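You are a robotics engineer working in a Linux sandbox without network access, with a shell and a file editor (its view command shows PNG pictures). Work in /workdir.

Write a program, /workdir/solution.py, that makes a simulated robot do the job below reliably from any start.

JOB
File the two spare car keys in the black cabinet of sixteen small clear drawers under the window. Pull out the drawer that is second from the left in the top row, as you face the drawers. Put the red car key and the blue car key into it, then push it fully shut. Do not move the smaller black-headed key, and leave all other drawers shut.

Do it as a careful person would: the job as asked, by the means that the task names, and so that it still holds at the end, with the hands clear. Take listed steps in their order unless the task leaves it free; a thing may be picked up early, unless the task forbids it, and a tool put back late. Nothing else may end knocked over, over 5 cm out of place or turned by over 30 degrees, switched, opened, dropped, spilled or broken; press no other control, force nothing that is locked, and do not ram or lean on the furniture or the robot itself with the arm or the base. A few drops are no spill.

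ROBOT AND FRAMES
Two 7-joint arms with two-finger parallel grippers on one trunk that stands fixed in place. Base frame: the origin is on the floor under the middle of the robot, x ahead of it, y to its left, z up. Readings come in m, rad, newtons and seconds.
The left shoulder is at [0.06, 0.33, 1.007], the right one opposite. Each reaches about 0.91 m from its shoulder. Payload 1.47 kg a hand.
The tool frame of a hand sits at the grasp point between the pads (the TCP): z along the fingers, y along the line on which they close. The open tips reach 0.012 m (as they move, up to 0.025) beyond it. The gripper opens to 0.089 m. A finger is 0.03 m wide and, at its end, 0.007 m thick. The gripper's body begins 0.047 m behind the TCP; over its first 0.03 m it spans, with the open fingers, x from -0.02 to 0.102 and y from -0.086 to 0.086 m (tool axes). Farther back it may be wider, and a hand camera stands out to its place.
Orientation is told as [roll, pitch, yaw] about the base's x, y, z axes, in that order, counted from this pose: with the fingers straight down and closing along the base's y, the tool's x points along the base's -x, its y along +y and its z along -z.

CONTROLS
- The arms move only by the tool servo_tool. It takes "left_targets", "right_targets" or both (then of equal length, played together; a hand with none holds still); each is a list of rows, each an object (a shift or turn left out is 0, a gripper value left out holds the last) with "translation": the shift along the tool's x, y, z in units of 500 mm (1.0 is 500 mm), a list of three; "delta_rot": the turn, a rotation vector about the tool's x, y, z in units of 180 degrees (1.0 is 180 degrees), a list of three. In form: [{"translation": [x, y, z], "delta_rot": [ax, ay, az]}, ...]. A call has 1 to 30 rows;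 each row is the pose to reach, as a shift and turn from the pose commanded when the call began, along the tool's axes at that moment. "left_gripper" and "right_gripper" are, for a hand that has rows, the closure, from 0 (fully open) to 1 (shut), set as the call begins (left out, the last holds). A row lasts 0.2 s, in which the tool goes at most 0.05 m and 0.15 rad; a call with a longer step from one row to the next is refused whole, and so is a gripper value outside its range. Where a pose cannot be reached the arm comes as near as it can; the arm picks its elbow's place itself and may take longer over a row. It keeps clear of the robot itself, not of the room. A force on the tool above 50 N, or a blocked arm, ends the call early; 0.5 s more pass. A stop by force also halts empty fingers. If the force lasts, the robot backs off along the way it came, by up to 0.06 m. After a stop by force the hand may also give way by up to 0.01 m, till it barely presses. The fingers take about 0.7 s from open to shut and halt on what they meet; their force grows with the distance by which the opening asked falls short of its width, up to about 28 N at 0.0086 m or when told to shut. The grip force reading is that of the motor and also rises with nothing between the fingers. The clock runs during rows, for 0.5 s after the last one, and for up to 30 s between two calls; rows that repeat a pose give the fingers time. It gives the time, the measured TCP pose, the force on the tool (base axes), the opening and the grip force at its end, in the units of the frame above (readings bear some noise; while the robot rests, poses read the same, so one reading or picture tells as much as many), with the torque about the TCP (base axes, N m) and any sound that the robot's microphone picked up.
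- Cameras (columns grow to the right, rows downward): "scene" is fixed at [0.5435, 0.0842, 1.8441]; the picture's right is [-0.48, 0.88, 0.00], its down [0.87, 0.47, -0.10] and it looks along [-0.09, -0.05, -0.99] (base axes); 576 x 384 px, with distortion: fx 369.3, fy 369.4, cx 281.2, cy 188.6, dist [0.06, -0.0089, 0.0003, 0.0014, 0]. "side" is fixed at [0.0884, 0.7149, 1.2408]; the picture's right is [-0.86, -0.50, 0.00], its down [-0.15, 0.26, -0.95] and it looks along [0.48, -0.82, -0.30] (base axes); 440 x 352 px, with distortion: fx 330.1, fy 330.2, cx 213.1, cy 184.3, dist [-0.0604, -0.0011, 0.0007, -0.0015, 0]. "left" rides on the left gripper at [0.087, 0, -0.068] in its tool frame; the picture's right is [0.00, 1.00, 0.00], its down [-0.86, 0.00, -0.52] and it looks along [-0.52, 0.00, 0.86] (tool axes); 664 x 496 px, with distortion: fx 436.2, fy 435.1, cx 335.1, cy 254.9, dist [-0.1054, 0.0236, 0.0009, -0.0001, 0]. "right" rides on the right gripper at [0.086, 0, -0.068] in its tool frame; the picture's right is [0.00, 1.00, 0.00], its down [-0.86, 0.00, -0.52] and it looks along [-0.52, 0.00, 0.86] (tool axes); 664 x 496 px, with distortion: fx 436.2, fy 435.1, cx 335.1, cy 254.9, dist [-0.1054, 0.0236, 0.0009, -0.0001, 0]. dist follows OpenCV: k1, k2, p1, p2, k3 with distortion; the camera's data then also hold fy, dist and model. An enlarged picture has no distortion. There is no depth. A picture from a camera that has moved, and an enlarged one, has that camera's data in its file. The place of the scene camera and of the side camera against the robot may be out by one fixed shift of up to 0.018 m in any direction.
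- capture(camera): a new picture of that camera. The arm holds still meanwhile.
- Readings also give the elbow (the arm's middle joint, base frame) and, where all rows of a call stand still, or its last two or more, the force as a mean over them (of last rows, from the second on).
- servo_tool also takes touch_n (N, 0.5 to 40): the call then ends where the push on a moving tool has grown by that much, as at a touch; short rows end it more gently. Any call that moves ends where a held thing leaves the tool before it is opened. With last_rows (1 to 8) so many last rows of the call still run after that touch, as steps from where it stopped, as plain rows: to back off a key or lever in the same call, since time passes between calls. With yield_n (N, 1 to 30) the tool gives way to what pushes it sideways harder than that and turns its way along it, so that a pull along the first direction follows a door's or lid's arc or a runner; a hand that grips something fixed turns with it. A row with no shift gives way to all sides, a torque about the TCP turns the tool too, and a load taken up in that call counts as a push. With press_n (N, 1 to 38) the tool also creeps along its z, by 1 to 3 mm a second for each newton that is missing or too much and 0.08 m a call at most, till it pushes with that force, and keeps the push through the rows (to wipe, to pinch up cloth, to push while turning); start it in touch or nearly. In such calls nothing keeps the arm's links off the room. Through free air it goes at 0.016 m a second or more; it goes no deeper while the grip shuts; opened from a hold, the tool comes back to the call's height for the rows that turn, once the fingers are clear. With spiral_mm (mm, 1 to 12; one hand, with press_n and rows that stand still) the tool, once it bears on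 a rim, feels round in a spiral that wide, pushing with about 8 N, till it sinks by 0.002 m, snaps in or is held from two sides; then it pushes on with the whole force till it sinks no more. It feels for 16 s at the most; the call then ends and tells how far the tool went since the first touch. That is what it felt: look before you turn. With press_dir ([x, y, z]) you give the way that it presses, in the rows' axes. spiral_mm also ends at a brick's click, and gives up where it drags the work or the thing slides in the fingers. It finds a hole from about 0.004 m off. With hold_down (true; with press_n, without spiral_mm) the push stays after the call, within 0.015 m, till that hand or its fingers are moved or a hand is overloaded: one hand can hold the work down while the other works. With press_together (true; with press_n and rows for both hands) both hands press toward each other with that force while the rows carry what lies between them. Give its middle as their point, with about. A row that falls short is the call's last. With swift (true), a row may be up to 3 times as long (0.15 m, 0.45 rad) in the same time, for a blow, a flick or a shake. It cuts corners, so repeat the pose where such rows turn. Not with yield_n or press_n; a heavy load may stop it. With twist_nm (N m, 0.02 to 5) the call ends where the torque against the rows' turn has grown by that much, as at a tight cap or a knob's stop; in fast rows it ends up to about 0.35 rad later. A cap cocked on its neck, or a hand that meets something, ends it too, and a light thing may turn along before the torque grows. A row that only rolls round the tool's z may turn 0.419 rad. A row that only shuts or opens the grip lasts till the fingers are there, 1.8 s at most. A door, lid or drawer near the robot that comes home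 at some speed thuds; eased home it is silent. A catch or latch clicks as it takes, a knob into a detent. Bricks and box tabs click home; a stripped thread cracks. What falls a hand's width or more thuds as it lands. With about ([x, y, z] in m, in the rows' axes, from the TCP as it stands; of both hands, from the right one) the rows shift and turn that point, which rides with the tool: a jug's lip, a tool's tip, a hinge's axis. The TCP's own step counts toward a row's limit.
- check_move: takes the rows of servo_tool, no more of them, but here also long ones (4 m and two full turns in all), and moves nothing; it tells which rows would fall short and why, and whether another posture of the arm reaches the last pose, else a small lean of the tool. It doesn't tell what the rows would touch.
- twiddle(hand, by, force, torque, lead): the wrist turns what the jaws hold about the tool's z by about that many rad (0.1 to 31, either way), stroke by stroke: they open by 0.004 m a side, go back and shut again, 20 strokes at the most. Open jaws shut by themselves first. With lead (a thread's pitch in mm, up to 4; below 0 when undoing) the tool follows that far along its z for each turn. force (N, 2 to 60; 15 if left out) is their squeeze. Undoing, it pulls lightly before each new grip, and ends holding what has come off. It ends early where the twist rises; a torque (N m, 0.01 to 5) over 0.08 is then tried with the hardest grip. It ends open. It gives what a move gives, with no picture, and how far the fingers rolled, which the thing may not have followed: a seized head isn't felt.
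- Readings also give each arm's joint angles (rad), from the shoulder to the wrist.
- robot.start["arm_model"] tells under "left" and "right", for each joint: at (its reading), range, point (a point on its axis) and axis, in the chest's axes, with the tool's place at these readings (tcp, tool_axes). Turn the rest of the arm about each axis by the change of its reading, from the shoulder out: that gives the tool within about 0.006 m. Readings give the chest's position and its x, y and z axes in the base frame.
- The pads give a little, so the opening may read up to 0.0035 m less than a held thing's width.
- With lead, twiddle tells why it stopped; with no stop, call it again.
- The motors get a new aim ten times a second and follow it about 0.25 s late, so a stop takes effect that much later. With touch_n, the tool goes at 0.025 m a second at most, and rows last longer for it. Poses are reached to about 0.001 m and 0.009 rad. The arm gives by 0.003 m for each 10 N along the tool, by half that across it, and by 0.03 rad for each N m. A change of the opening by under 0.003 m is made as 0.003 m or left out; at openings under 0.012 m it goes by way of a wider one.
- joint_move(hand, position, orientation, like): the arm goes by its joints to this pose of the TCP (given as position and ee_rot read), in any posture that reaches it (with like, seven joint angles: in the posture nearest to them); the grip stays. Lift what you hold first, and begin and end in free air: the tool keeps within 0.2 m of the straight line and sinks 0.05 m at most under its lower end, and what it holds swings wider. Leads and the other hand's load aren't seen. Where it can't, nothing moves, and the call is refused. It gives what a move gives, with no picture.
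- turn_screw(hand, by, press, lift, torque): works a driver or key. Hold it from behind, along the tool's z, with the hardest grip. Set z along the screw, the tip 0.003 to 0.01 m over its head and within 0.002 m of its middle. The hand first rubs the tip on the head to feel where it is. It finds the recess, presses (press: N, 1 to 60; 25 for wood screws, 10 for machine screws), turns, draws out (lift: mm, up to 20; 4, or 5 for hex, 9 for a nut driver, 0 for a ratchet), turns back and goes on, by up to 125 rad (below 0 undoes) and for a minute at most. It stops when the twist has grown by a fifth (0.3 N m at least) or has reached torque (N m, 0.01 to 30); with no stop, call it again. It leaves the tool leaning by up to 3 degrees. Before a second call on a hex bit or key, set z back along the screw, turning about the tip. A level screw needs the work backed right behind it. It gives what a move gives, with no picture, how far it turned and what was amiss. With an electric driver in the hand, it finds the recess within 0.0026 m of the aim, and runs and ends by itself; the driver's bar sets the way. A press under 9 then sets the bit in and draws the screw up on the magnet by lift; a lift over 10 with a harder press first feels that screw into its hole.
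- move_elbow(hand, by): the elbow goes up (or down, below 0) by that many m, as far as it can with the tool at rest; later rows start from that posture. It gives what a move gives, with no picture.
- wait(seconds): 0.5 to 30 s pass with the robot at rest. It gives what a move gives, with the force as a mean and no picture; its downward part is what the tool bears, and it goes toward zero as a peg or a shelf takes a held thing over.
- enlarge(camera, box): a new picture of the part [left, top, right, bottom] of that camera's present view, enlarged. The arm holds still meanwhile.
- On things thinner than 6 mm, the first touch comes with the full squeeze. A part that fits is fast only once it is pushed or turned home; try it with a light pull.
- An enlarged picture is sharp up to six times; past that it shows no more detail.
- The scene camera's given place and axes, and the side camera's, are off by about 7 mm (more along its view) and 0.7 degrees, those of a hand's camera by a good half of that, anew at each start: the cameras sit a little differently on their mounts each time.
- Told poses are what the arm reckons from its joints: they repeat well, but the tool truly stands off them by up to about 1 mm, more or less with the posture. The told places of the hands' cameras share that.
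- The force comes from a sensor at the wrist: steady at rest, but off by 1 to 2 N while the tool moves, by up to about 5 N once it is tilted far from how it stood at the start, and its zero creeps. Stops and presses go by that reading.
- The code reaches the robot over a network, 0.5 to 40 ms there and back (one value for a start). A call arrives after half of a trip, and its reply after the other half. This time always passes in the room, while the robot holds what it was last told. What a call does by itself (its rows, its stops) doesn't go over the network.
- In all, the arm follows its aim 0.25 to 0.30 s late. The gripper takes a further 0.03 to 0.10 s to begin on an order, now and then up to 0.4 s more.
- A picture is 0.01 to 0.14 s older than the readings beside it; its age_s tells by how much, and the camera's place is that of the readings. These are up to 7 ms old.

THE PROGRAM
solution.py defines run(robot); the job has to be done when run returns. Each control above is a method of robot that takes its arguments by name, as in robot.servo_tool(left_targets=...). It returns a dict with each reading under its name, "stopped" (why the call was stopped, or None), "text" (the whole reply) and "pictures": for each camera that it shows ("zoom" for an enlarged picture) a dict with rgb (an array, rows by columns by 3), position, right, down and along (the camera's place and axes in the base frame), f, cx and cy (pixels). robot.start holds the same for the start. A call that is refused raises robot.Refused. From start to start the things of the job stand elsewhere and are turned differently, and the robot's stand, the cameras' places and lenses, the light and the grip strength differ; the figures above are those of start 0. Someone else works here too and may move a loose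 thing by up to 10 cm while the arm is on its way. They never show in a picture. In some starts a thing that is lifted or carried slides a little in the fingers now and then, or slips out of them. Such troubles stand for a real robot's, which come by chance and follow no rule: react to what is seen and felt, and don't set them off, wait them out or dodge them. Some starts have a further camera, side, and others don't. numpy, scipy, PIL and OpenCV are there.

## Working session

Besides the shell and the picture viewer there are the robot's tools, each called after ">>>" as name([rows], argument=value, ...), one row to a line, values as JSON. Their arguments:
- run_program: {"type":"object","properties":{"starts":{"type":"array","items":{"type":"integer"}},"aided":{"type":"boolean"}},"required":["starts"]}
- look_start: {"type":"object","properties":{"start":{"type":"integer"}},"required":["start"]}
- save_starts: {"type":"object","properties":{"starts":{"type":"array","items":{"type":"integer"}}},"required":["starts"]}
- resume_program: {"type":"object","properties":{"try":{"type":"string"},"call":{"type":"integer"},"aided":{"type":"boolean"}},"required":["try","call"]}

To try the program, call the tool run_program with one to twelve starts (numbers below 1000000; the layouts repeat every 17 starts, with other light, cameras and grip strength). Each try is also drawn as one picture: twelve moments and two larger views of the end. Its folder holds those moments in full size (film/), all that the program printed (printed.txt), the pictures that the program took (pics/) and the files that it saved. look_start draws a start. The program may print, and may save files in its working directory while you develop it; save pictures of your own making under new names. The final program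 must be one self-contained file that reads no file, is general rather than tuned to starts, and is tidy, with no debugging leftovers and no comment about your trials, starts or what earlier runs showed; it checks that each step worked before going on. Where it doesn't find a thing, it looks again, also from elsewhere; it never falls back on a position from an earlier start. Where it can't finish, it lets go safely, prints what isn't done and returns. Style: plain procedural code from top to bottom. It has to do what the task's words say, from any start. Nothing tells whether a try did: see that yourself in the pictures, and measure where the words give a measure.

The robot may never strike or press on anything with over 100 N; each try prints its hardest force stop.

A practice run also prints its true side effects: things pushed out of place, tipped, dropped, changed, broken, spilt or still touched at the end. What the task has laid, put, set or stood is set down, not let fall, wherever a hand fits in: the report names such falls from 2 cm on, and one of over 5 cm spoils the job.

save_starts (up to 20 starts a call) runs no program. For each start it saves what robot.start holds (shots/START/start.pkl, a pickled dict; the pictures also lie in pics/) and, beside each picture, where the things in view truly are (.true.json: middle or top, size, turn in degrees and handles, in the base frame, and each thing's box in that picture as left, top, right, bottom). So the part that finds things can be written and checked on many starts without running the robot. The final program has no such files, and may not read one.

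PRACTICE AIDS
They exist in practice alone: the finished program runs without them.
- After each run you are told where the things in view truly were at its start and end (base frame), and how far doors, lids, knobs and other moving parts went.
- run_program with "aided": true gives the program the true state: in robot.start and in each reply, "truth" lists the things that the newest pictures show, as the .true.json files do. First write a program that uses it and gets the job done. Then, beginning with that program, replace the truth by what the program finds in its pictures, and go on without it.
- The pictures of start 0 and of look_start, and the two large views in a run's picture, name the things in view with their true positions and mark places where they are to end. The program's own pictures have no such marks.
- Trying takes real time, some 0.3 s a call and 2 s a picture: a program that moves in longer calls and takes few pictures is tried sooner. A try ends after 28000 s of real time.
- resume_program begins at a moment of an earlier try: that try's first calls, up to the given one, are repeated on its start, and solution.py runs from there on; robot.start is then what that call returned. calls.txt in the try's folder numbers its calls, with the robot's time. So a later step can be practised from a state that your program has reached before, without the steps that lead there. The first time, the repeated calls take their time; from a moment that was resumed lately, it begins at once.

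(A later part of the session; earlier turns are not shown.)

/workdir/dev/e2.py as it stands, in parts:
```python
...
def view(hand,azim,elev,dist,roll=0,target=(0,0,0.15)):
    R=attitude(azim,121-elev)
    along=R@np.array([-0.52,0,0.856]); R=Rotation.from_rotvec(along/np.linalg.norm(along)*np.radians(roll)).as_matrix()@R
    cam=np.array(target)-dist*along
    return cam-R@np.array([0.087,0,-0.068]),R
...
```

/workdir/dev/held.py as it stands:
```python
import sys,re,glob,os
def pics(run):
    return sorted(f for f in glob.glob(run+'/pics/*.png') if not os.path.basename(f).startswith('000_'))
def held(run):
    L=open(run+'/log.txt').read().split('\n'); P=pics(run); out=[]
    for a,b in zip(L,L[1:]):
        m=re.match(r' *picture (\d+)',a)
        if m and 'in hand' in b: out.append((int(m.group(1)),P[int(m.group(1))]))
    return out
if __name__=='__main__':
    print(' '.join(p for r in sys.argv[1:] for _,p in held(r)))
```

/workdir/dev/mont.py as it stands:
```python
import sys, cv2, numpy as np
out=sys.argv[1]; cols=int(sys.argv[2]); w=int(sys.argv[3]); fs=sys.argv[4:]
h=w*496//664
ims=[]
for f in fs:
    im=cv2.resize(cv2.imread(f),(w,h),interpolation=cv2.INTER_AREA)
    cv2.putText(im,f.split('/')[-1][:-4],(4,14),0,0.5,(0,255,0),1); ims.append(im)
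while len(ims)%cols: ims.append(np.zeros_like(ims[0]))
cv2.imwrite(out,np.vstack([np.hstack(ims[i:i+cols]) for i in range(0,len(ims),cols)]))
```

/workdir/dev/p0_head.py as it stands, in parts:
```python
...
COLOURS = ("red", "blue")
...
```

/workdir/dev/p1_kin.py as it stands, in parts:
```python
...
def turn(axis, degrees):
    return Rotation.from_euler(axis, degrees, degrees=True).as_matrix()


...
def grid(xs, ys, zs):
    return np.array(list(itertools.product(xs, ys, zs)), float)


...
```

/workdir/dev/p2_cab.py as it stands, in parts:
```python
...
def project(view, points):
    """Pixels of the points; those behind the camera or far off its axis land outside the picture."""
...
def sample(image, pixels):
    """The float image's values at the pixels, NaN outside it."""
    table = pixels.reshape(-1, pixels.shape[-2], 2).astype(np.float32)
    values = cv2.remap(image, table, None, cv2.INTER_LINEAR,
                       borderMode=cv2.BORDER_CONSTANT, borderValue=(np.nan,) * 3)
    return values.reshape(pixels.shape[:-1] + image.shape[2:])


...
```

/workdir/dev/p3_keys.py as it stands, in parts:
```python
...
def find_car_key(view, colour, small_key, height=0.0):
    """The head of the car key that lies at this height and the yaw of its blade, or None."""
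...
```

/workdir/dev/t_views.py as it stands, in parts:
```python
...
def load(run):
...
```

>>> run_program(starts=[21,25,26,28,31,32,34,35,37,40])

```text
start 21: the program ran to its end; ended at 156 s after 94 calls; force stops 0; side effects: none; picture: runs/008_start21/film.png
truly, at the start (base frame, m): top second sundries cabinet drawer middle [0.86, 0.109, 0.958], slid to 0.0 (shut 0.0, open 0.125); car key middle [0.561, -0.022, 0.716], turned -67.0 degrees; top second sundries cabinet drawer inside top [0.861, 0.109, 0.941], turned -90.0 degrees; car key middle [0.543, 0.085, 0.716], turned -174.0 degrees
truly, at the end (base frame, m): top second sundries cabinet drawer middle [0.86, 0.109, 0.958], slid to -0.0 (shut 0.0, open 0.125); car key middle [0.881, 0.108, 0.947], turned -1.0 degrees; car key middle [0.837, 0.109, 0.96], turned 180.0 degrees
truly, parts that move: top second sundries cabinet drawer slides from 0 (shut) to 125 (open) mm: 0 at the start, 0 to 124.8 on the way, -0 at the end; top third sundries cabinet drawer slides from 0 (shut) to 125 (open) mm: 0 at the start, 0 to 0 on the way, 0 at the end; top right sundries cabinet drawer slides from 0 (shut) to 125 (open) mm: 0 at the start, 0 to 0 on the way, 0 at the end; second third sundries cabinet drawer slides from 0 (shut) to 125 (open) mm: 0 at the start, 0 to 0 on the way, 0 at the end; second right sundries cabinet drawer slides from 0 (shut) to 125 (open) mm: 0 at the start, 0 to 0 on the way, 0 at the end; second second sundries cabinet drawer slides from 0 (shut) to 125 (open) mm: 0 at the start, 0 to 0 on the way, 0 at the end; third third sundries cabinet drawer slides from 0 (shut) to 125 (open) mm: 0 at the start, 0 to 0 on the way, 0 at the end; third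 right sundries cabinet drawer slides from 0 (shut) to 125 (open) mm: 0 at the start, 0 to 0 on the way, 0 at the end
In the drawer: red and blue. The drawer is shut.

start 25: the program ran to its end; ended at 197 s after 136 calls; force stops 0; side effects: none; picture: runs/008_start25/film.png
truly, at the start (base frame, m): top second sundries cabinet drawer middle [0.86, 0.109, 0.958], slid to 0.0 (shut 0.0, open 0.125); car key middle [0.456, 0.265, 0.716], turned 95.0 degrees; top second sundries cabinet drawer inside top [0.861, 0.109, 0.941], turned -90.0 degrees; car key middle [0.681, -0.1, 0.716], turned 10.0 degrees
truly, at the end (base frame, m): top second sundries cabinet drawer middle [0.735, 0.109, 0.958], slid to 0.1248 (shut 0.0, open 0.125); car key middle [0.745, 0.108, 0.947], turned 179.0 degrees; top second sundries cabinet drawer inside top [0.737, 0.109, 0.941], turned -90.0 degrees; car key middle [0.666, 0.019, 0.717], turned 0.0 degrees; top third sundries cabinet drawer middle [0.86, 0.012, 0.958], slid to 0.0 (shut 0.0, open 0.125); top right sundries cabinet drawer middle [0.86, -0.085, 0.958], slid to 0.0 (shut 0.0, open 0.125); second third sundries cabinet drawer middle [0.86, 0.012, 0.885], slid to 0.0 (shut 0.0, open 0.125); second second sundries cabinet drawer middle [0.86, 0.109, 0.885], slid to 0.0 (shut 0.0, open 0.125); top left sundries cabinet drawer middle [0.86, 0.206, 0.958], slid to 0.0 (shut 0.0, open 0.125); second right sundries cabinet drawer middle [0.86, -0.085, 0.885], slid to 0.0 (shut 0.0, open 0.125); second left sundries cabinet drawer middle [0.86, 0.206, 0.885], slid to 0.0 (shut 0.0, open 0.125); third third sundries cabinet drawer middle [0.86, 0.012, 0.812], slid to 0.0 (shut 0.0, open 0.125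); third second sundries cabinet drawer middle [0.86, 0.109, 0.812], slid to 0.0 (shut 0.0, open 0.125); third right sundries cabinet drawer middle [0.86, -0.085, 0.812], slid to 0.0 (shut 0.0, open 0.125); third left sundries cabinet drawer middle [0.86, 0.206, 0.812], slid to 0.0 (shut 0.0, open 0.125); cupboard key middle [0.571, 0.1, 0.712], turned -180.0 degrees
truly, parts that move: top second sundries cabinet drawer slides from 0 (shut) to 125 (open) mm: 0 at the start, 0 to 124.8 on the way, 124.8 at the end; top third sundries cabinet drawer slides from 0 (shut) to 125 (open) mm: 0 at the start, 0 to 0 on the way, 0 at the end; top right sundries cabinet drawer slides from 0 (shut) to 125 (open) mm: 0 at the start, 0 to 0 on the way, 0 at the end; second third sundries cabinet drawer slides from 0 (shut) to 125 (open) mm: 0 at the start, 0 to 0 on the way, 0 at the end; second right sundries cabinet drawer slides from 0 (shut) to 125 (open) mm: 0 at the start, 0 to 0 on the way, 0 at the end; second second sundries cabinet drawer slides from 0 (shut) to 125 (open) mm: 0 at the start, 0 to 0 on the way, 0 at the end; third third sundries cabinet drawer slides from 0 (shut) to 125 (open) mm: 0 at the start, 0 to 0 on the way, 0 at the end; third right sundries cabinet drawer slides from 0 (shut) to 125 (open) mm: 0 at the start, 0 to 0 on the way, 0 at the end
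ttempt
    step(*arguments)
    ~~~~^^^^^^^^^^^^
  File "solution.py", line 1173, in file_key
    put_in_drawer(grasp, colour)
    ~~~~~~~~~~~~~^^^^^^^^^^^^^^^
  File "solution.py", line 1231, in g
    try: r = f(*a, **k)
             ~^^^^^^^^^
  File "solution.py", line 1136, in put_in_drawer
    glide(hand, [(over[0] - (OVER_RIM + 0.02) * UP, over[1])] * (tool_pose(hand)[0][2] < over[0][2] - 0.05) + [over], step=0.01)
                ~~~~~~~~~~~~~~~~~~~~~~~~~~~~~~~~~~~~~~~~~~~~~~^~~~~~~~~~~~~~~~~~~~~~~~~~~~~~~~~~~~~~~~~~~~~
TypeError: can't multiply sequence by non-int of type 'numpy.bool'

start 26: the program ran to its end; ended at 160 s after 96 calls; force stops 0; side effects: none; picture: runs/008_start26/film.png
truly, at the start (base frame, m): top second sundries cabinet drawer middle [0.81, 0.009, 0.958], slid to 0.0 (shut 0.0, open 0.125); car key middle [0.582, 0.111, 0.716], turned -171.0 degrees; top second sundries cabinet drawer inside top [0.811, 0.009, 0.941], turned -90.0 degrees; car key middle [0.547, -0.102, 0.716], turned 171.0 degrees
truly, at the end (base frame, m): top second sundries cabinet drawer middle [0.81, 0.009, 0.958], slid to -0.0 (shut 0.0, open 0.125); car key middle [0.816, 0.007, 0.947], turned 180.0 degrees; car key middle [0.783, 0.007, 0.955], turned -179.0 degrees
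truly, parts that move: top second sundries cabinet drawer slides from 0 (shut) to 125 (open) mm: 0 at the start, 0 to 124.8 on the way, -0 at the end; top right sundries cabinet drawer slides from 0 (shut) to 125 (open) mm: 0 at the start, 0 to 0 on the way, 0 at the end; top third sundries cabinet drawer slides from 0 (shut) to 125 (open) mm: 0 at the start, 0 to 0 on the way, 0 at the end; second right sundries cabinet drawer slides from 0 (shut) to 125 (open) mm: 0 at the start, 0 to 0 on the way, 0 at the end; second third sundries cabinet drawer slides from 0 (shut) to 125 (open) mm: 0 at the start, 0 to 0 on the way, 0 at the end; second second sundries cabinet drawer slides from 0 (shut) to 125 (open) mm: 0 at the start, 0 to 0 on the way, 0 at the end; third right sundries cabinet drawer slides from 0 (shut) to 125 (open) mm: 0 at the start, 0 to 0 on the way, 0 at the end; third third sundries cabinet drawer slides from 0 (shut) to 125 (open) mm: 0 at the start, 0 to 0 on the way, 0 at the end
In the drawer: red and blue. The drawer is shut.

start 28: the program ran to its end; ended at 152 s after 92 calls; force stops 0; side effects: none; picture: runs/008_start28/film.png
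truly, at the start (base frame, m): top second sundries cabinet drawer middle [0.91, 0.059, 0.958], slid to 0.0 (shut 0.0, open 0.125); car key middle [0.478, 0.201, 0.716], turned 169.0 degrees; top second sundries cabinet drawer inside top [0.911, 0.059, 0.941], turned -90.0 degrees; car key middle [0.636, 0.013, 0.716], turned -165.0 degrees
truly, at the end (base frame, m): top second sundries cabinet drawer middle [0.91, 0.059, 0.958], slid to -0.0 (shut 0.0, open 0.125); car key middle [0.918, 0.061, 0.947], turned 180.0 degrees; car key middle [0.879, 0.059, 0.955], turned 179.0 degrees
truly, parts that move: top second sundries cabinet drawer slides from 0 (shut) to 125 (open) mm: 0 at the start, 0 to 124.8 on the way, -0 at the end; top third sundries cabinet drawer slides from 0 (shut) to 125 (open) mm: 0 at the start, 0 to 0 on the way, 0 at the end; top right sundries cabinet drawer slides from 0 (shut) to 125 (open) mm: 0 at the start, 0 to 0 on the way, 0 at the end; second third sundries cabinet drawer slides from 0 (shut) to 125 (open) mm: 0 at the start, 0 to 0 on the way, 0 at the end; second right sundries cabinet drawer slides from 0 (shut) to 125 (open) mm: 0 at the start, 0 to 0 on the way, 0 at the end; second second sundries cabinet drawer slides from 0 (shut) to 125 (open) mm: 0 at the start, 0 to 0 on the way, 0 at the end; third third sundries cabinet drawer slides from 0 (shut) to 125 (open) mm: 0 at the start, 0 to 0 on the way, 0 at the end; third right sundries cabinet drawer slides from 0 (shut) to 125 (open) mm: 0 at the start, 0 to 0 on the way, 0 at the end
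In the drawer: red and blue. The drawer is shut.

start 31: the program ran to its end; ended at 157 s after 96 calls; force stops 0; side effects: none; picture: runs/008_start31/film.png
truly, at the start (base frame, m): top second sundries cabinet drawer middle [0.86, 0.009, 0.958], slid to 0.0 (shut 0.0, open 0.125); car key middle [0.532, 0.066, 0.716], turned -44.0 degrees; top second sundries cabinet drawer inside top [0.861, 0.009, 0.941], turned -90.0 degrees; car key middle [0.439, -0.162, 0.716], turned 164.0 degrees
truly, at the end (base frame, m): top second sundries cabinet drawer middle [0.86, 0.009, 0.958], slid to -0.0 (shut 0.0, open 0.125); car key middle [0.881, 0.009, 0.947], turned 1.0 degrees; car key middle [0.837, 0.008, 0.96], turned -180.0 degrees
truly, parts that move: top second sundries cabinet drawer slides from 0 (shut) to 125 (open) mm: 0 at the start, 0 to 124.8 on the way, -0 at the end; top right sundries cabinet drawer slides from 0 (shut) to 125 (open) mm: 0 at the start, 0 to 0 on the way, 0 at the end; top third sundries cabinet drawer slides from 0 (shut) to 125 (open) mm: 0 at the start, 0 to 0 on the way, 0 at the end; second right sundries cabinet drawer slides from 0 (shut) to 125 (open) mm: 0 at the start, 0 to 0 on the way, 0 at the end; second third sundries cabinet drawer slides from 0 (shut) to 125 (open) mm: 0 at the start, 0 to 0 on the way, 0 at the end; second second sundries cabinet drawer slides from 0 (shut) to 125 (open) mm: 0 at the start, 0 to 0 on the way, 0 at the end; third right sundries cabinet drawer slides from 0 (shut) to 125 (open) mm: 0 at the start, 0 to 0 on the way, 0 at the end; third third sundries cabinet drawer slides from 0 (shut) to 125 (open) mm: 0 at the start, 0 to 0 on the way, 0 at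 the end
In the drawer: red and blue. The drawer is shut.

start 32: the program ran to its end; ended at 236 s after 156 calls; force stops 0; side effects: none; picture: runs/008_start32/film.png
truly, at the start (base frame, m): top second sundries cabinet drawer middle [0.91, 0.059, 0.958], slid to 0.0 (shut 0.0, open 0.125); car key middle [0.684, 0.106, 0.716], turned 55.0 degrees; top second sundries cabinet drawer inside top [0.911, 0.059, 0.941], turned -90.0 degrees; car key middle [0.524, -0.188, 0.716], turned 87.0 degrees
truly, at the end (base frame, m): top second sundries cabinet drawer middle [0.91, 0.059, 0.958], slid to -0.0 (shut 0.0, open 0.125); car key middle [0.931, 0.057, 0.947], turned 0.0 degrees; car key middle [0.885, 0.059, 0.96], turned 180.0 degrees
truly, parts that move: top second sundries cabinet drawer slides from 0 (shut) to 125 (open) mm: 0 at the start, 0 to 124.8 on the way, -0 at the end; top third sundries cabinet drawer slides from 0 (shut) to 125 (open) mm: 0 at the start, 0 to 0 on the way, 0 at the end; top right sundries cabinet drawer slides from 0 (shut) to 125 (open) mm: 0 at the start, 0 to 0 on the way, 0 at the end; second third sundries cabinet drawer slides from 0 (shut) to 125 (open) mm: 0 at the start, 0 to 0 on the way, 0 at the end; second right sundries cabinet drawer slides from 0 (shut) to 125 (open) mm: 0 at the start, 0 to 0 on the way, 0 at the end; second second sundries cabinet drawer slides from 0 (shut) to 125 (open) mm: 0 at the start, 0 to 0 on the way, 0 at the end; third third sundries cabinet drawer slides from 0 (shut) to 125 (open) mm: 0 at the start, 0 to 0 on the way, 0 at the end; third right sundries cabinet drawer slides from 0 (shut) to 125 (open) mm: 0 at the start, 0 to 0 on the way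, 0 at the end
In the drawer: red and blue. The drawer is shut.

start 34: the program ran to its end; ended at 175 s after 110 calls; force stops 0; side effects: none; picture: runs/008_start34/film.png
truly, at the start (base frame, m): top second sundries cabinet drawer middle [0.81, 0.059, 0.958], slid to 0.0 (shut 0.0, open 0.125); car key middle [0.362, 0.118, 0.716], turned -60.0 degrees; top second sundries cabinet drawer inside top [0.811, 0.059, 0.941], turned -90.0 degrees; car key middle [0.504, -0.016, 0.716], turned -151.0 degrees
truly, at the end (base frame, m): top second sundries cabinet drawer middle [0.81, 0.059, 0.958], slid to -0.0 (shut 0.0, open 0.125); car key middle [0.831, 0.058, 0.947], turned 0.0 degrees; car key middle [0.788, 0.058, 0.96], turned 180.0 degrees
truly, parts that move: top second sundries cabinet drawer slides from 0 (shut) to 125 (open) mm: 0 at the start, 0 to 124.8 on the way, -0 at the end; top third sundries cabinet drawer slides from 0 (shut) to 125 (open) mm: 0 at the start, 0 to 0 on the way, 0 at the end; top right sundries cabinet drawer slides from 0 (shut) to 125 (open) mm: 0 at the start, 0 to 0 on the way, 0 at the end; second third sundries cabinet drawer slides from 0 (shut) to 125 (open) mm: 0 at the start, 0 to 0 on the way, 0 at the end; second right sundries cabinet drawer slides from 0 (shut) to 125 (open) mm: 0 at the start, 0 to 0 on the way, 0 at the end; second second sundries cabinet drawer slides from 0 (shut) to 125 (open) mm: 0 at the start, 0 to 0 on the way, 0 at the end; third third sundries cabinet drawer slides from 0 (shut) to 125 (open) mm: 0 at the start, 0 to 0 on the way, 0 at the end; third right sundries cabinet drawer slides from 0 (shut) to 125 (open) mm: 0 at the start, 0 to 0 on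 the way, 0 at the end
In the drawer: red and blue. The drawer is shut.

start 35: the program ran to its end; ended at 214 s after 139 calls; force stops 0; side effects: none; picture: runs/008_start35/film.png
truly, at the start (base frame, m): top second sundries cabinet drawer middle [0.86, 0.109, 0.958], slid to 0.0 (shut 0.0, open 0.125); car key middle [0.561, 0.063, 0.716], turned -33.0 degrees; top second sundries cabinet drawer inside top [0.861, 0.109, 0.941], turned -90.0 degrees; car key middle [0.719, -0.007, 0.716], turned 108.0 degrees
truly, at the end (base frame, m): top second sundries cabinet drawer middle [0.86, 0.109, 0.958], slid to -0.0 (shut 0.0, open 0.125); car key middle [0.883, 0.109, 0.947], turned -1.0 degrees; car key middle [0.837, 0.109, 0.96], turned -180.0 degrees
truly, parts that move: top second sundries cabinet drawer slides from 0 (shut) to 125 (open) mm: 0 at the start, 0 to 124.8 on the way, -0 at the end; top third sundries cabinet drawer slides from 0 (shut) to 125 (open) mm: 0 at the start, 0 to 0 on the way, 0 at the end; top right sundries cabinet drawer slides from 0 (shut) to 125 (open) mm: 0 at the start, 0 to 0 on the way, 0 at the end; second third sundries cabinet drawer slides from 0 (shut) to 125 (open) mm: 0 at the start, 0 to 0 on the way, 0 at the end; second right sundries cabinet drawer slides from 0 (shut) to 125 (open) mm: 0 at the start, 0 to 0 on the way, 0 at the end; second second sundries cabinet drawer slides from 0 (shut) to 125 (open) mm: 0 at the start, 0 to 0 on the way, 0 at the end; third third sundries cabinet drawer slides from 0 (shut) to 125 (open) mm: 0 at the start, 0 to 0 on the way, 0 at the end; third right sundries cabinet drawer slides from 0 (shut) to 125 (open) mm: 0 at the start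, 0 to 0 on the way, 0 at the end
In the drawer: red and blue. The drawer is shut.

start 37: the program ran to its end; ended at 182 s after 116 calls; force stops 0; side effects: none; picture: runs/008_start37/film.png
truly, at the start (base frame, m): top second sundries cabinet drawer middle [0.86, 0.059, 0.958], slid to 0.0 (shut 0.0, open 0.125); car key middle [0.634, 0.121, 0.716], turned 114.0 degrees; car key middle [0.62, -0.208, 0.716], turned 8.0 degrees
truly, at the end (base frame, m): top second sundries cabinet drawer middle [0.86, 0.059, 0.958], slid to -0.0 (shut 0.0, open 0.125); car key middle [0.869, 0.058, 0.948], turned -179.0 degrees; car key middle [0.857, 0.059, 0.954], turned 0.0 degrees
truly, parts that move: top second sundries cabinet drawer slides from 0 (shut) to 125 (open) mm: 0 at the start, 0 to 124.8 on the way, -0 at the end; top third sundries cabinet drawer slides from 0 (shut) to 125 (open) mm: 0 at the start, 0 to 0 on the way, 0 at the end; top right sundries cabinet drawer slides from 0 (shut) to 125 (open) mm: 0 at the start, 0 to 0 on the way, 0 at the end; second third sundries cabinet drawer slides from 0 (shut) to 125 (open) mm: 0 at the start, 0 to 0 on the way, 0 at the end; second right sundries cabinet drawer slides from 0 (shut) to 125 (open) mm: 0 at the start, 0 to 0 on the way, 0 at the end; second second sundries cabinet drawer slides from 0 (shut) to 125 (open) mm: 0 at the start, 0 to 0 on the way, 0 at the end; third third sundries cabinet drawer slides from 0 (shut) to 125 (open) mm: 0 at the start, 0 to 0 on the way, 0 at the end; third right sundries cabinet drawer slides from 0 (shut) to 125 (open) mm: 0 at the start, 0 to 0 on the way, 0 at the end
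In the drawer: red and blue. The drawer is shut.

start 40: the program ran to its end; ended at 179 s after 113 calls; force stops 0; side effects: none; picture: runs/008_start40/film.png
truly, at the start (base frame, m): top second sundries cabinet drawer middle [0.76, 0.059, 0.958], slid to 0.0 (shut 0.0, open 0.125); car key middle [0.589, 0.011, 0.716], turned -83.0 degrees; top second sundries cabinet drawer inside top [0.761, 0.059, 0.941], turned -90.0 degrees; car key middle [0.512, -0.152, 0.716], turned 121.0 degrees
truly, at the end (base frame, m): top second sundries cabinet drawer middle [0.76, 0.059, 0.958], slid to -0.0 (shut 0.0, open 0.125); car key middle [0.781, 0.059, 0.947], turned 0.0 degrees; car key middle [0.735, 0.059, 0.96], turned -180.0 degrees
truly, parts that move: top second sundries cabinet drawer slides from 0 (shut) to 125 (open) mm: 0 at the start, 0 to 124.8 on the way, -0 at the end; top third sundries cabinet drawer slides from 0 (shut) to 125 (open) mm: 0 at the start, 0 to 0 on the way, 0 at the end; top right sundries cabinet drawer slides from 0 (shut) to 125 (open) mm: 0 at the start, 0 to 0 on the way, 0 at the end; second third sundries cabinet drawer slides from 0 (shut) to 125 (open) mm: 0 at the start, 0 to 0 on the way, 0 at the end; second right sundries cabinet drawer slides from 0 (shut) to 125 (open) mm: 0 at the start, 0 to 0 on the way, 0 at the end; second second sundries cabinet drawer slides from 0 (shut) to 125 (open) mm: 0 at the start, 0 to 0 on the way, 0 at the end; third third sundries cabinet drawer slides from 0 (shut) to 125 (open) mm: 0 at the start, 0 to 0 on the way, 0 at the end; third right sundries cabinet drawer slides from 0 (shut) to 125 (open) mm: 0 at the start, 0 to 0 on the way, 0 at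 the end
In the drawer: red and blue. The drawer is shut.
```

```bash
cd /workdir; python3 dev/summ.py runs/008_*; grep -B22 "Traceback" runs/008_start25/log.txt | grep -v "find_" | cut -c1-150 | tail -12;  python3 dev/mont.py /tmp/m.png 4 450 $(python3 - <<'E'
import sys,re; sys.path.insert(0,'dev')
from held import pics
for r in ('runs/008_start25','runs/008_start32','runs/008_start35','runs/008_start34'):
    L=open(r+'/log.txt').read().split('\n'); P=pics(r)
    for a,b in zip(L,L[1:]):
        if 'seat' in b and (float(b.split()[1])>0.0025 or r.endswith('25')): print(P[int(a.split()[1])])
E
)
```

```text
008_start21 seek open p-1.8 R(0,16) s1 h5 B(180,24) s2 h13 shut p-1.9 | F3.9@33 small 2mm/0
008_start25 seek open p-1.9 R(180,16) SLIP@49 notin seek R(180,16) s1 h4 B(0,24) SLIP@95 notin seek SLIP@117 B-miss seek B(0,16) s1 SLIP@136 CRASH | F4.3@34 small 2mm/0
008_start26 seek open p-0.5 R(180,31) s0 h3 B(180,16) s2 h15 shut p-0.8 | F2.6@91 small 5mm/5
008_start28 seek open p-1.2 R(180,32) s1 h8 B(180,40) s2 h12 shut p-1.3 | F4.3@55 small 1mm/0
008_start31 seek open p-1.1 R(0,26) s2 h6 B(180,26) s2 h16 shut p-1.1 | F4.5@35 small 0mm/0
008_start32 seek move R-miss move R-miss seek move R-miss move R(0,20) open p-1.4 R(0,32) s0 h5 B(180,32) SLIP@112 notin seek B(180,32) s1 h12 shut p-1.1 | F3.9@73 small 3mm/0
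008_start34 seek open p0.4 R(0,12) s0 h3 B-miss seek B(180,20) s0 h13 shut p0.3 | F3.2@57 small 3mm/5
008_start35 seek move B(270,45) open p-0.9 R-miss R(0,16) s2 h5 B(180,16) SLIP@95 notin seek B(180,16) s1 h12 shut p-1.1 | F2.6@52 small 2mm/0
008_start37 seek move R-miss move R(180,20) open p-1.2 R(180,20) s0 h3 B(0,28) s0 h7 shut p-0.9 | F3.2@59 small 3mm/5
008_start40 seek move R(90,45) open p-0.8 R(0,12) s0 h2 B(180,12) s0 h12 shut p-0.9 | F3.1@75 small 1mm/0
   128 servo l t 185.0 [-190.8  -80.4  122.7] F [0.2, 0.0, 0.3] w 0.0561 0.1   
   129 servo l t 186.6 [-172.   -80.6   49.8] F [0.2, 0.1, 0.3] w 0.0561 0.2   
   130 servo l t 188.5 [-171.7  -80.5   30.5] F [0.1, 0.0, 0.2] w 0.0561 0.0 {'touch_n': 4}  
   131 servo l t 189.9 [-171.8  -80.3   30.5] F [0.2, 0.2, 0.4] w 0.032 28.1   
   132 servo l t 191.6 [-175.9  -80.3   80. ] F [0.3, -0.2, 0.0] w 0.032 27.6   
 < pick blue {'recipe': (0, 16, 0.0025, 0.024), 'hand': 'left', 'spot': array([-0.17 , -0.081])}
 > put_in_drawer blue
   133 servo l t 194.3 [-168.7  -81.9  346.4] F [-0.1, 0.2, 0.1] w 0.032 27.6   
   picture 21
   seat 0.0009999999999999697
   136 servo l t 196.8 [-121.8  -12.6  346.3] F [0.0, -0.1, 0.2] w 0.0 22.0  stopped in row 4 (left hand): the held thing left the tool; the commanded
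 Traceback (most recent call last):
```

View /tmp/m.png

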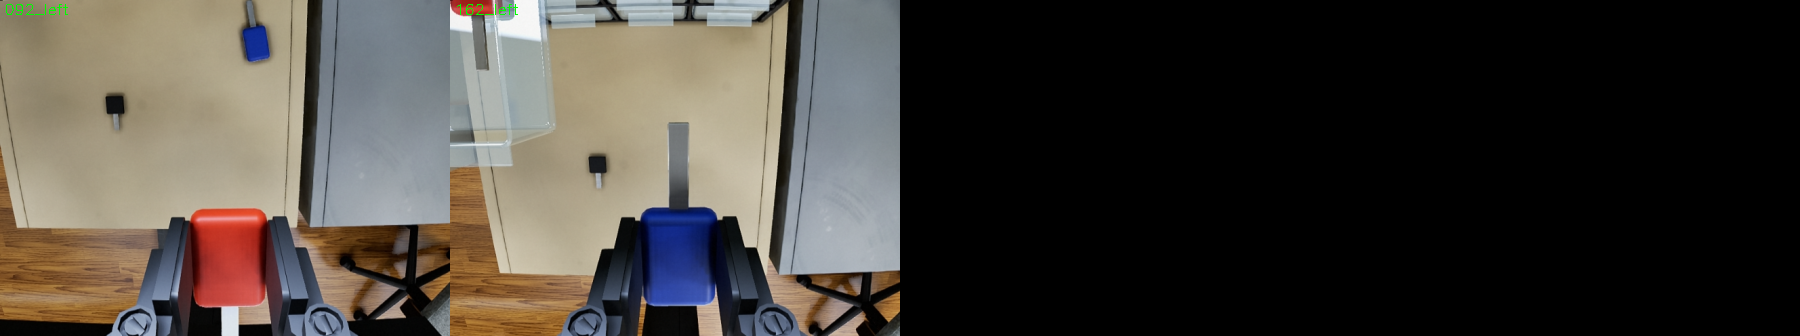

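```bash
cd /workdir; grep -h "find_car_key.*ends" runs/00[678]_*/log.txt | python3 -c "
import sys,re
R=[]
for l in sys.stdin:
    e=sorted(float(x) for x in re.findall(r'(\d\.\d+(?:e-\d+)?)',l.split('ends')[1])); m=float(re.search(r\"misfit': ([\d.]+)\",l).group(1))
    R.append((e[1]-e[0],e,m,len(l)-len(l.lstrip()),l.split('array')[1][:32]))
R.sort(); print(len(R), 'max misfit',sorted(r[2] for r in R)[-6:])
for r in R[:14]: print(r[1:])
"; grep -n "find_car_key red\|pick red" runs/008_start32/log.txt | cut -c1-140 | head -14
```

```text
189 max misfit [0.0012, 0.0013, 0.0013, 0.0014, 0.0014, 0.0016]
([0.06, 0.06], 0.0005, 5, "([-0.198,  0.207,  0.006]), 'yaw")
([0.06, 0.06], 0.0005, 5, "([-0.198,  0.207,  0.006]), 'yaw")
([0.06, 0.06], 0.0006, 5, "([-0.238,  0.013,  0.006]), 'yaw")
([0.06, 0.06], 0.0011, 3, "([-0.27 ,  0.032,  0.006]), 'yaw")
([0.06, 0.06], 0.0016, 5, "([-0.239,  0.012,  0.006]), 'yaw")
([0.052393608, 0.06], 0.0004, 5, "([-0.312,  0.138,  0.006]), 'yaw")
([0.06, 0.074172], 0.0004, 5, "([-0.106,  0.047,  0.006]), 'yaw")
([0.022479136, 0.06], 0.0002, 3, "([-0.31 ,  0.14 ,  0.006]), 'yaw")
([0.021192681, 0.06], 0.0012, 5, "([-0.342,  0.187,  0.006]), 'yaw")
([0.015408695, 0.06], 0.0003, 5, "([-0.33 ,  0.189,  0.006]), 'yaw")
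([0.014303525, 0.06], 0.0003, 3, "([-0.31 , -0.038,  0.006]), 'yaw")
([0.0065632774, 0.06], 0.0003, 3, "([-0.31 ,  0.141,  0.006]), 'yaw")
([0.13004838, 0.19975139], 0.0004, 5, "([-0.184, -0.222,  0.006]), 'yaw")
([0.16867961, 0.24441345], 0.0006, 5, "([-0.384,  0.123,  0.006]), 'yaw")
23:     < find_car_key red {'centre': array([-0.162,  0.081,  0.006]), 'yaw': 55.508, 'misfit': 0.0008, 'ends': [np.float32(0.49183762), np.
28:     > pick red
34:       < find_car_key red {'centre': array([-0.16 ,  0.084,  0.006]), 'yaw': 54.7511, 'misfit': 0.0006, 'ends': [np.float32(0.4061728), n
36:     < pick red None
40:     > pick red
45:       < find_car_key red {'centre': array([-0.159,  0.084,  0.006]), 'yaw': 55.2743, 'misfit': 0.0005, 'ends': [np.float32(0.44851792), 
53:     < pick red None
60:     < find_car_key red {'centre': array([-0.137,  0.012,  0.006]), 'yaw': 56.5446, 'misfit': 0.0009, 'ends': [np.float32(0.56207347), np
65:     > pick red
70:       < find_car_key red {'centre': array([-0.134,  0.014,  0.006]), 'yaw': 56.5877, 'misfit': 0.0005, 'ends': [np.float32(0.44105864), 
72:     < pick red None
76:     > pick red
81:       < find_car_key red {'centre': array([-0.134,  0.014,  0.006]), 'yaw': 56.6278, 'misfit': 0.0005, 'ends': [np.float32(0.39955798), 
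88:     < pick red {'recipe': (0, 20, 0.0025, 0.024), 'hand': 'left', 'target': {'centre': array([-0.27 ,  0.035,  0.006]), 'yaw': 0}}
```

```bash
cd /workdir/dev; cat > t_blade.py <<'E'
exec(open('t_views.py').read().rsplit("if __name__",1)[0])
def variants(view, centre, axes, start, length):
    points = grid(np.linspace(start + 0.004, start + length - 0.003, 8), [-0.0095, -0.002, 0.0, 0.002, 0.0095], [0.0])
    colours = np.log(sample(view["colours"], project(view, centre + points @ axes.T)).reshape(8, 5, 3) + 10.0)
    mid=np.median(colours[:, 1:4], 1, keepdims=True)
    steps = mid - colours[:, [0, 4]]
    d=lambda s:(0.5 * np.abs(s.mean(-1)) + np.abs(s[..., 2] - s[..., 0]))
    contrast = d(steps).min(1)
    if np.isfinite(contrast).sum() < 3: return [np.nan]*3
    beyond=np.log(sample(view["colours"], project(view, centre + grid([start+length+0.009],[-0.002,0,0.002],[0]) @ axes.T)) + 10.0)
    tip=d(np.nanmedian(mid[-3:,0],0)-np.median(beyond,0))
    return np.nanmean(contrast), np.nanmedian(contrast), np.fmin(np.nanmedian(contrast),1.5*tip)
import warnings; warnings.simplefilter('ignore')
R=[]
for r in sys.argv[1:]:
    for s in load(r):
        if 'find_small' in s['next']:
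            v=s['view']()
            for c in COLOURS:
                k=find_car_key(v,c,None)
                if k:
                    e=np.array([np.nanmax([variants(v,k['centre'],turn('z',k['yaw']+f+d),0.022,0.036) for d in(-4,0,4)],0) for f in(0,180)])
                    R.append((r[-11:],s['i'],c,k['centre'][:2],round(k['yaw']),e[0],e[1]))
for x in sorted(R,key=lambda x:np.nan_to_num((x[5]/(x[6]+0.03)).min(),nan=99))[:12]: print(*x)
print('true end weakest'); 
for x in sorted(R,key=lambda x:np.nan_to_num(x[5].min(),nan=99))[:5]: print(*x)
print('with nan',sum(np.isnan(x[5]).any() or np.isnan(x[6]).any() for x in R),len(R))
E
python3 t_blade.py ../runs/00[5678]_*
```

```text
008_start21 10 blue [-0.226  0.027] -174 [0.401 0.417 0.417] [0.35  0.278 0.278]
/005_start0 6 red [-0.383  0.123] -59 [0.222 0.218 0.218] [0.174 0.109 0.109]
008_start34 6 red [-0.384  0.123] -58 [0.244 0.237 0.237] [0.169 0.11  0.11 ]
/006_start3 6 blue [-0.184 -0.222] 7 [0.2   0.194 0.194] [0.13  0.087 0.087]
/006_start3 8 blue [-0.184 -0.222] 7 [0.218 0.217 0.217] [0.125 0.068 0.068]
/006_start3 6 red [-0.146  0.096] 114 [0.353 0.348 0.348] [0.17  0.057 0.057]
008_start34 7 red [-0.383  0.123] -60 [0.299 0.312 0.312] [0.139 0.111 0.111]
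/006_start3 7 red [-0.146  0.094] 114 [0.416 0.413 0.413] [0.167 0.053 0.053]
006_start16 7 blue [-0.179 -0.213] 49 [0.538 0.552 0.552] [0.218 0.176 0.176]
/006_start6 20 blue [-0.261 -0.075] 145 [0.284 0.195 0.19 ] [0.056 0.056 0.056]
/005_start0 7 red [-0.382  0.122] -60 [0.327 0.333 0.333] [0.091 0.094 0.094]
007_start16 7 blue [-0.179 -0.213] 48 [0.545 0.562 0.562] [0.172 0.155 0.155]
true end weakest
007_start13 8 blue [-0.106  0.047] -146 [0.074 0.018 0.015] [nan nan nan]
/007_start2 6 blue [-0.287 -0.146] -46 [0.153 0.149 0.149] [0.018 0.01  0.01 ]
/006_start1 14 blue [-0.311  0.136] 130 [0.164 0.161 0.161] [0.028 0.028 0.028]
/006_start2 6 blue [-0.287 -0.146] -46 [0.165 0.17  0.17 ] [0.018 0.011 0.011]
/006_start7 10 red [-0.302  0.162] -180 [0.212 0.182 0.182] [0.01  0.009 0.009]
with nan 13 197
```

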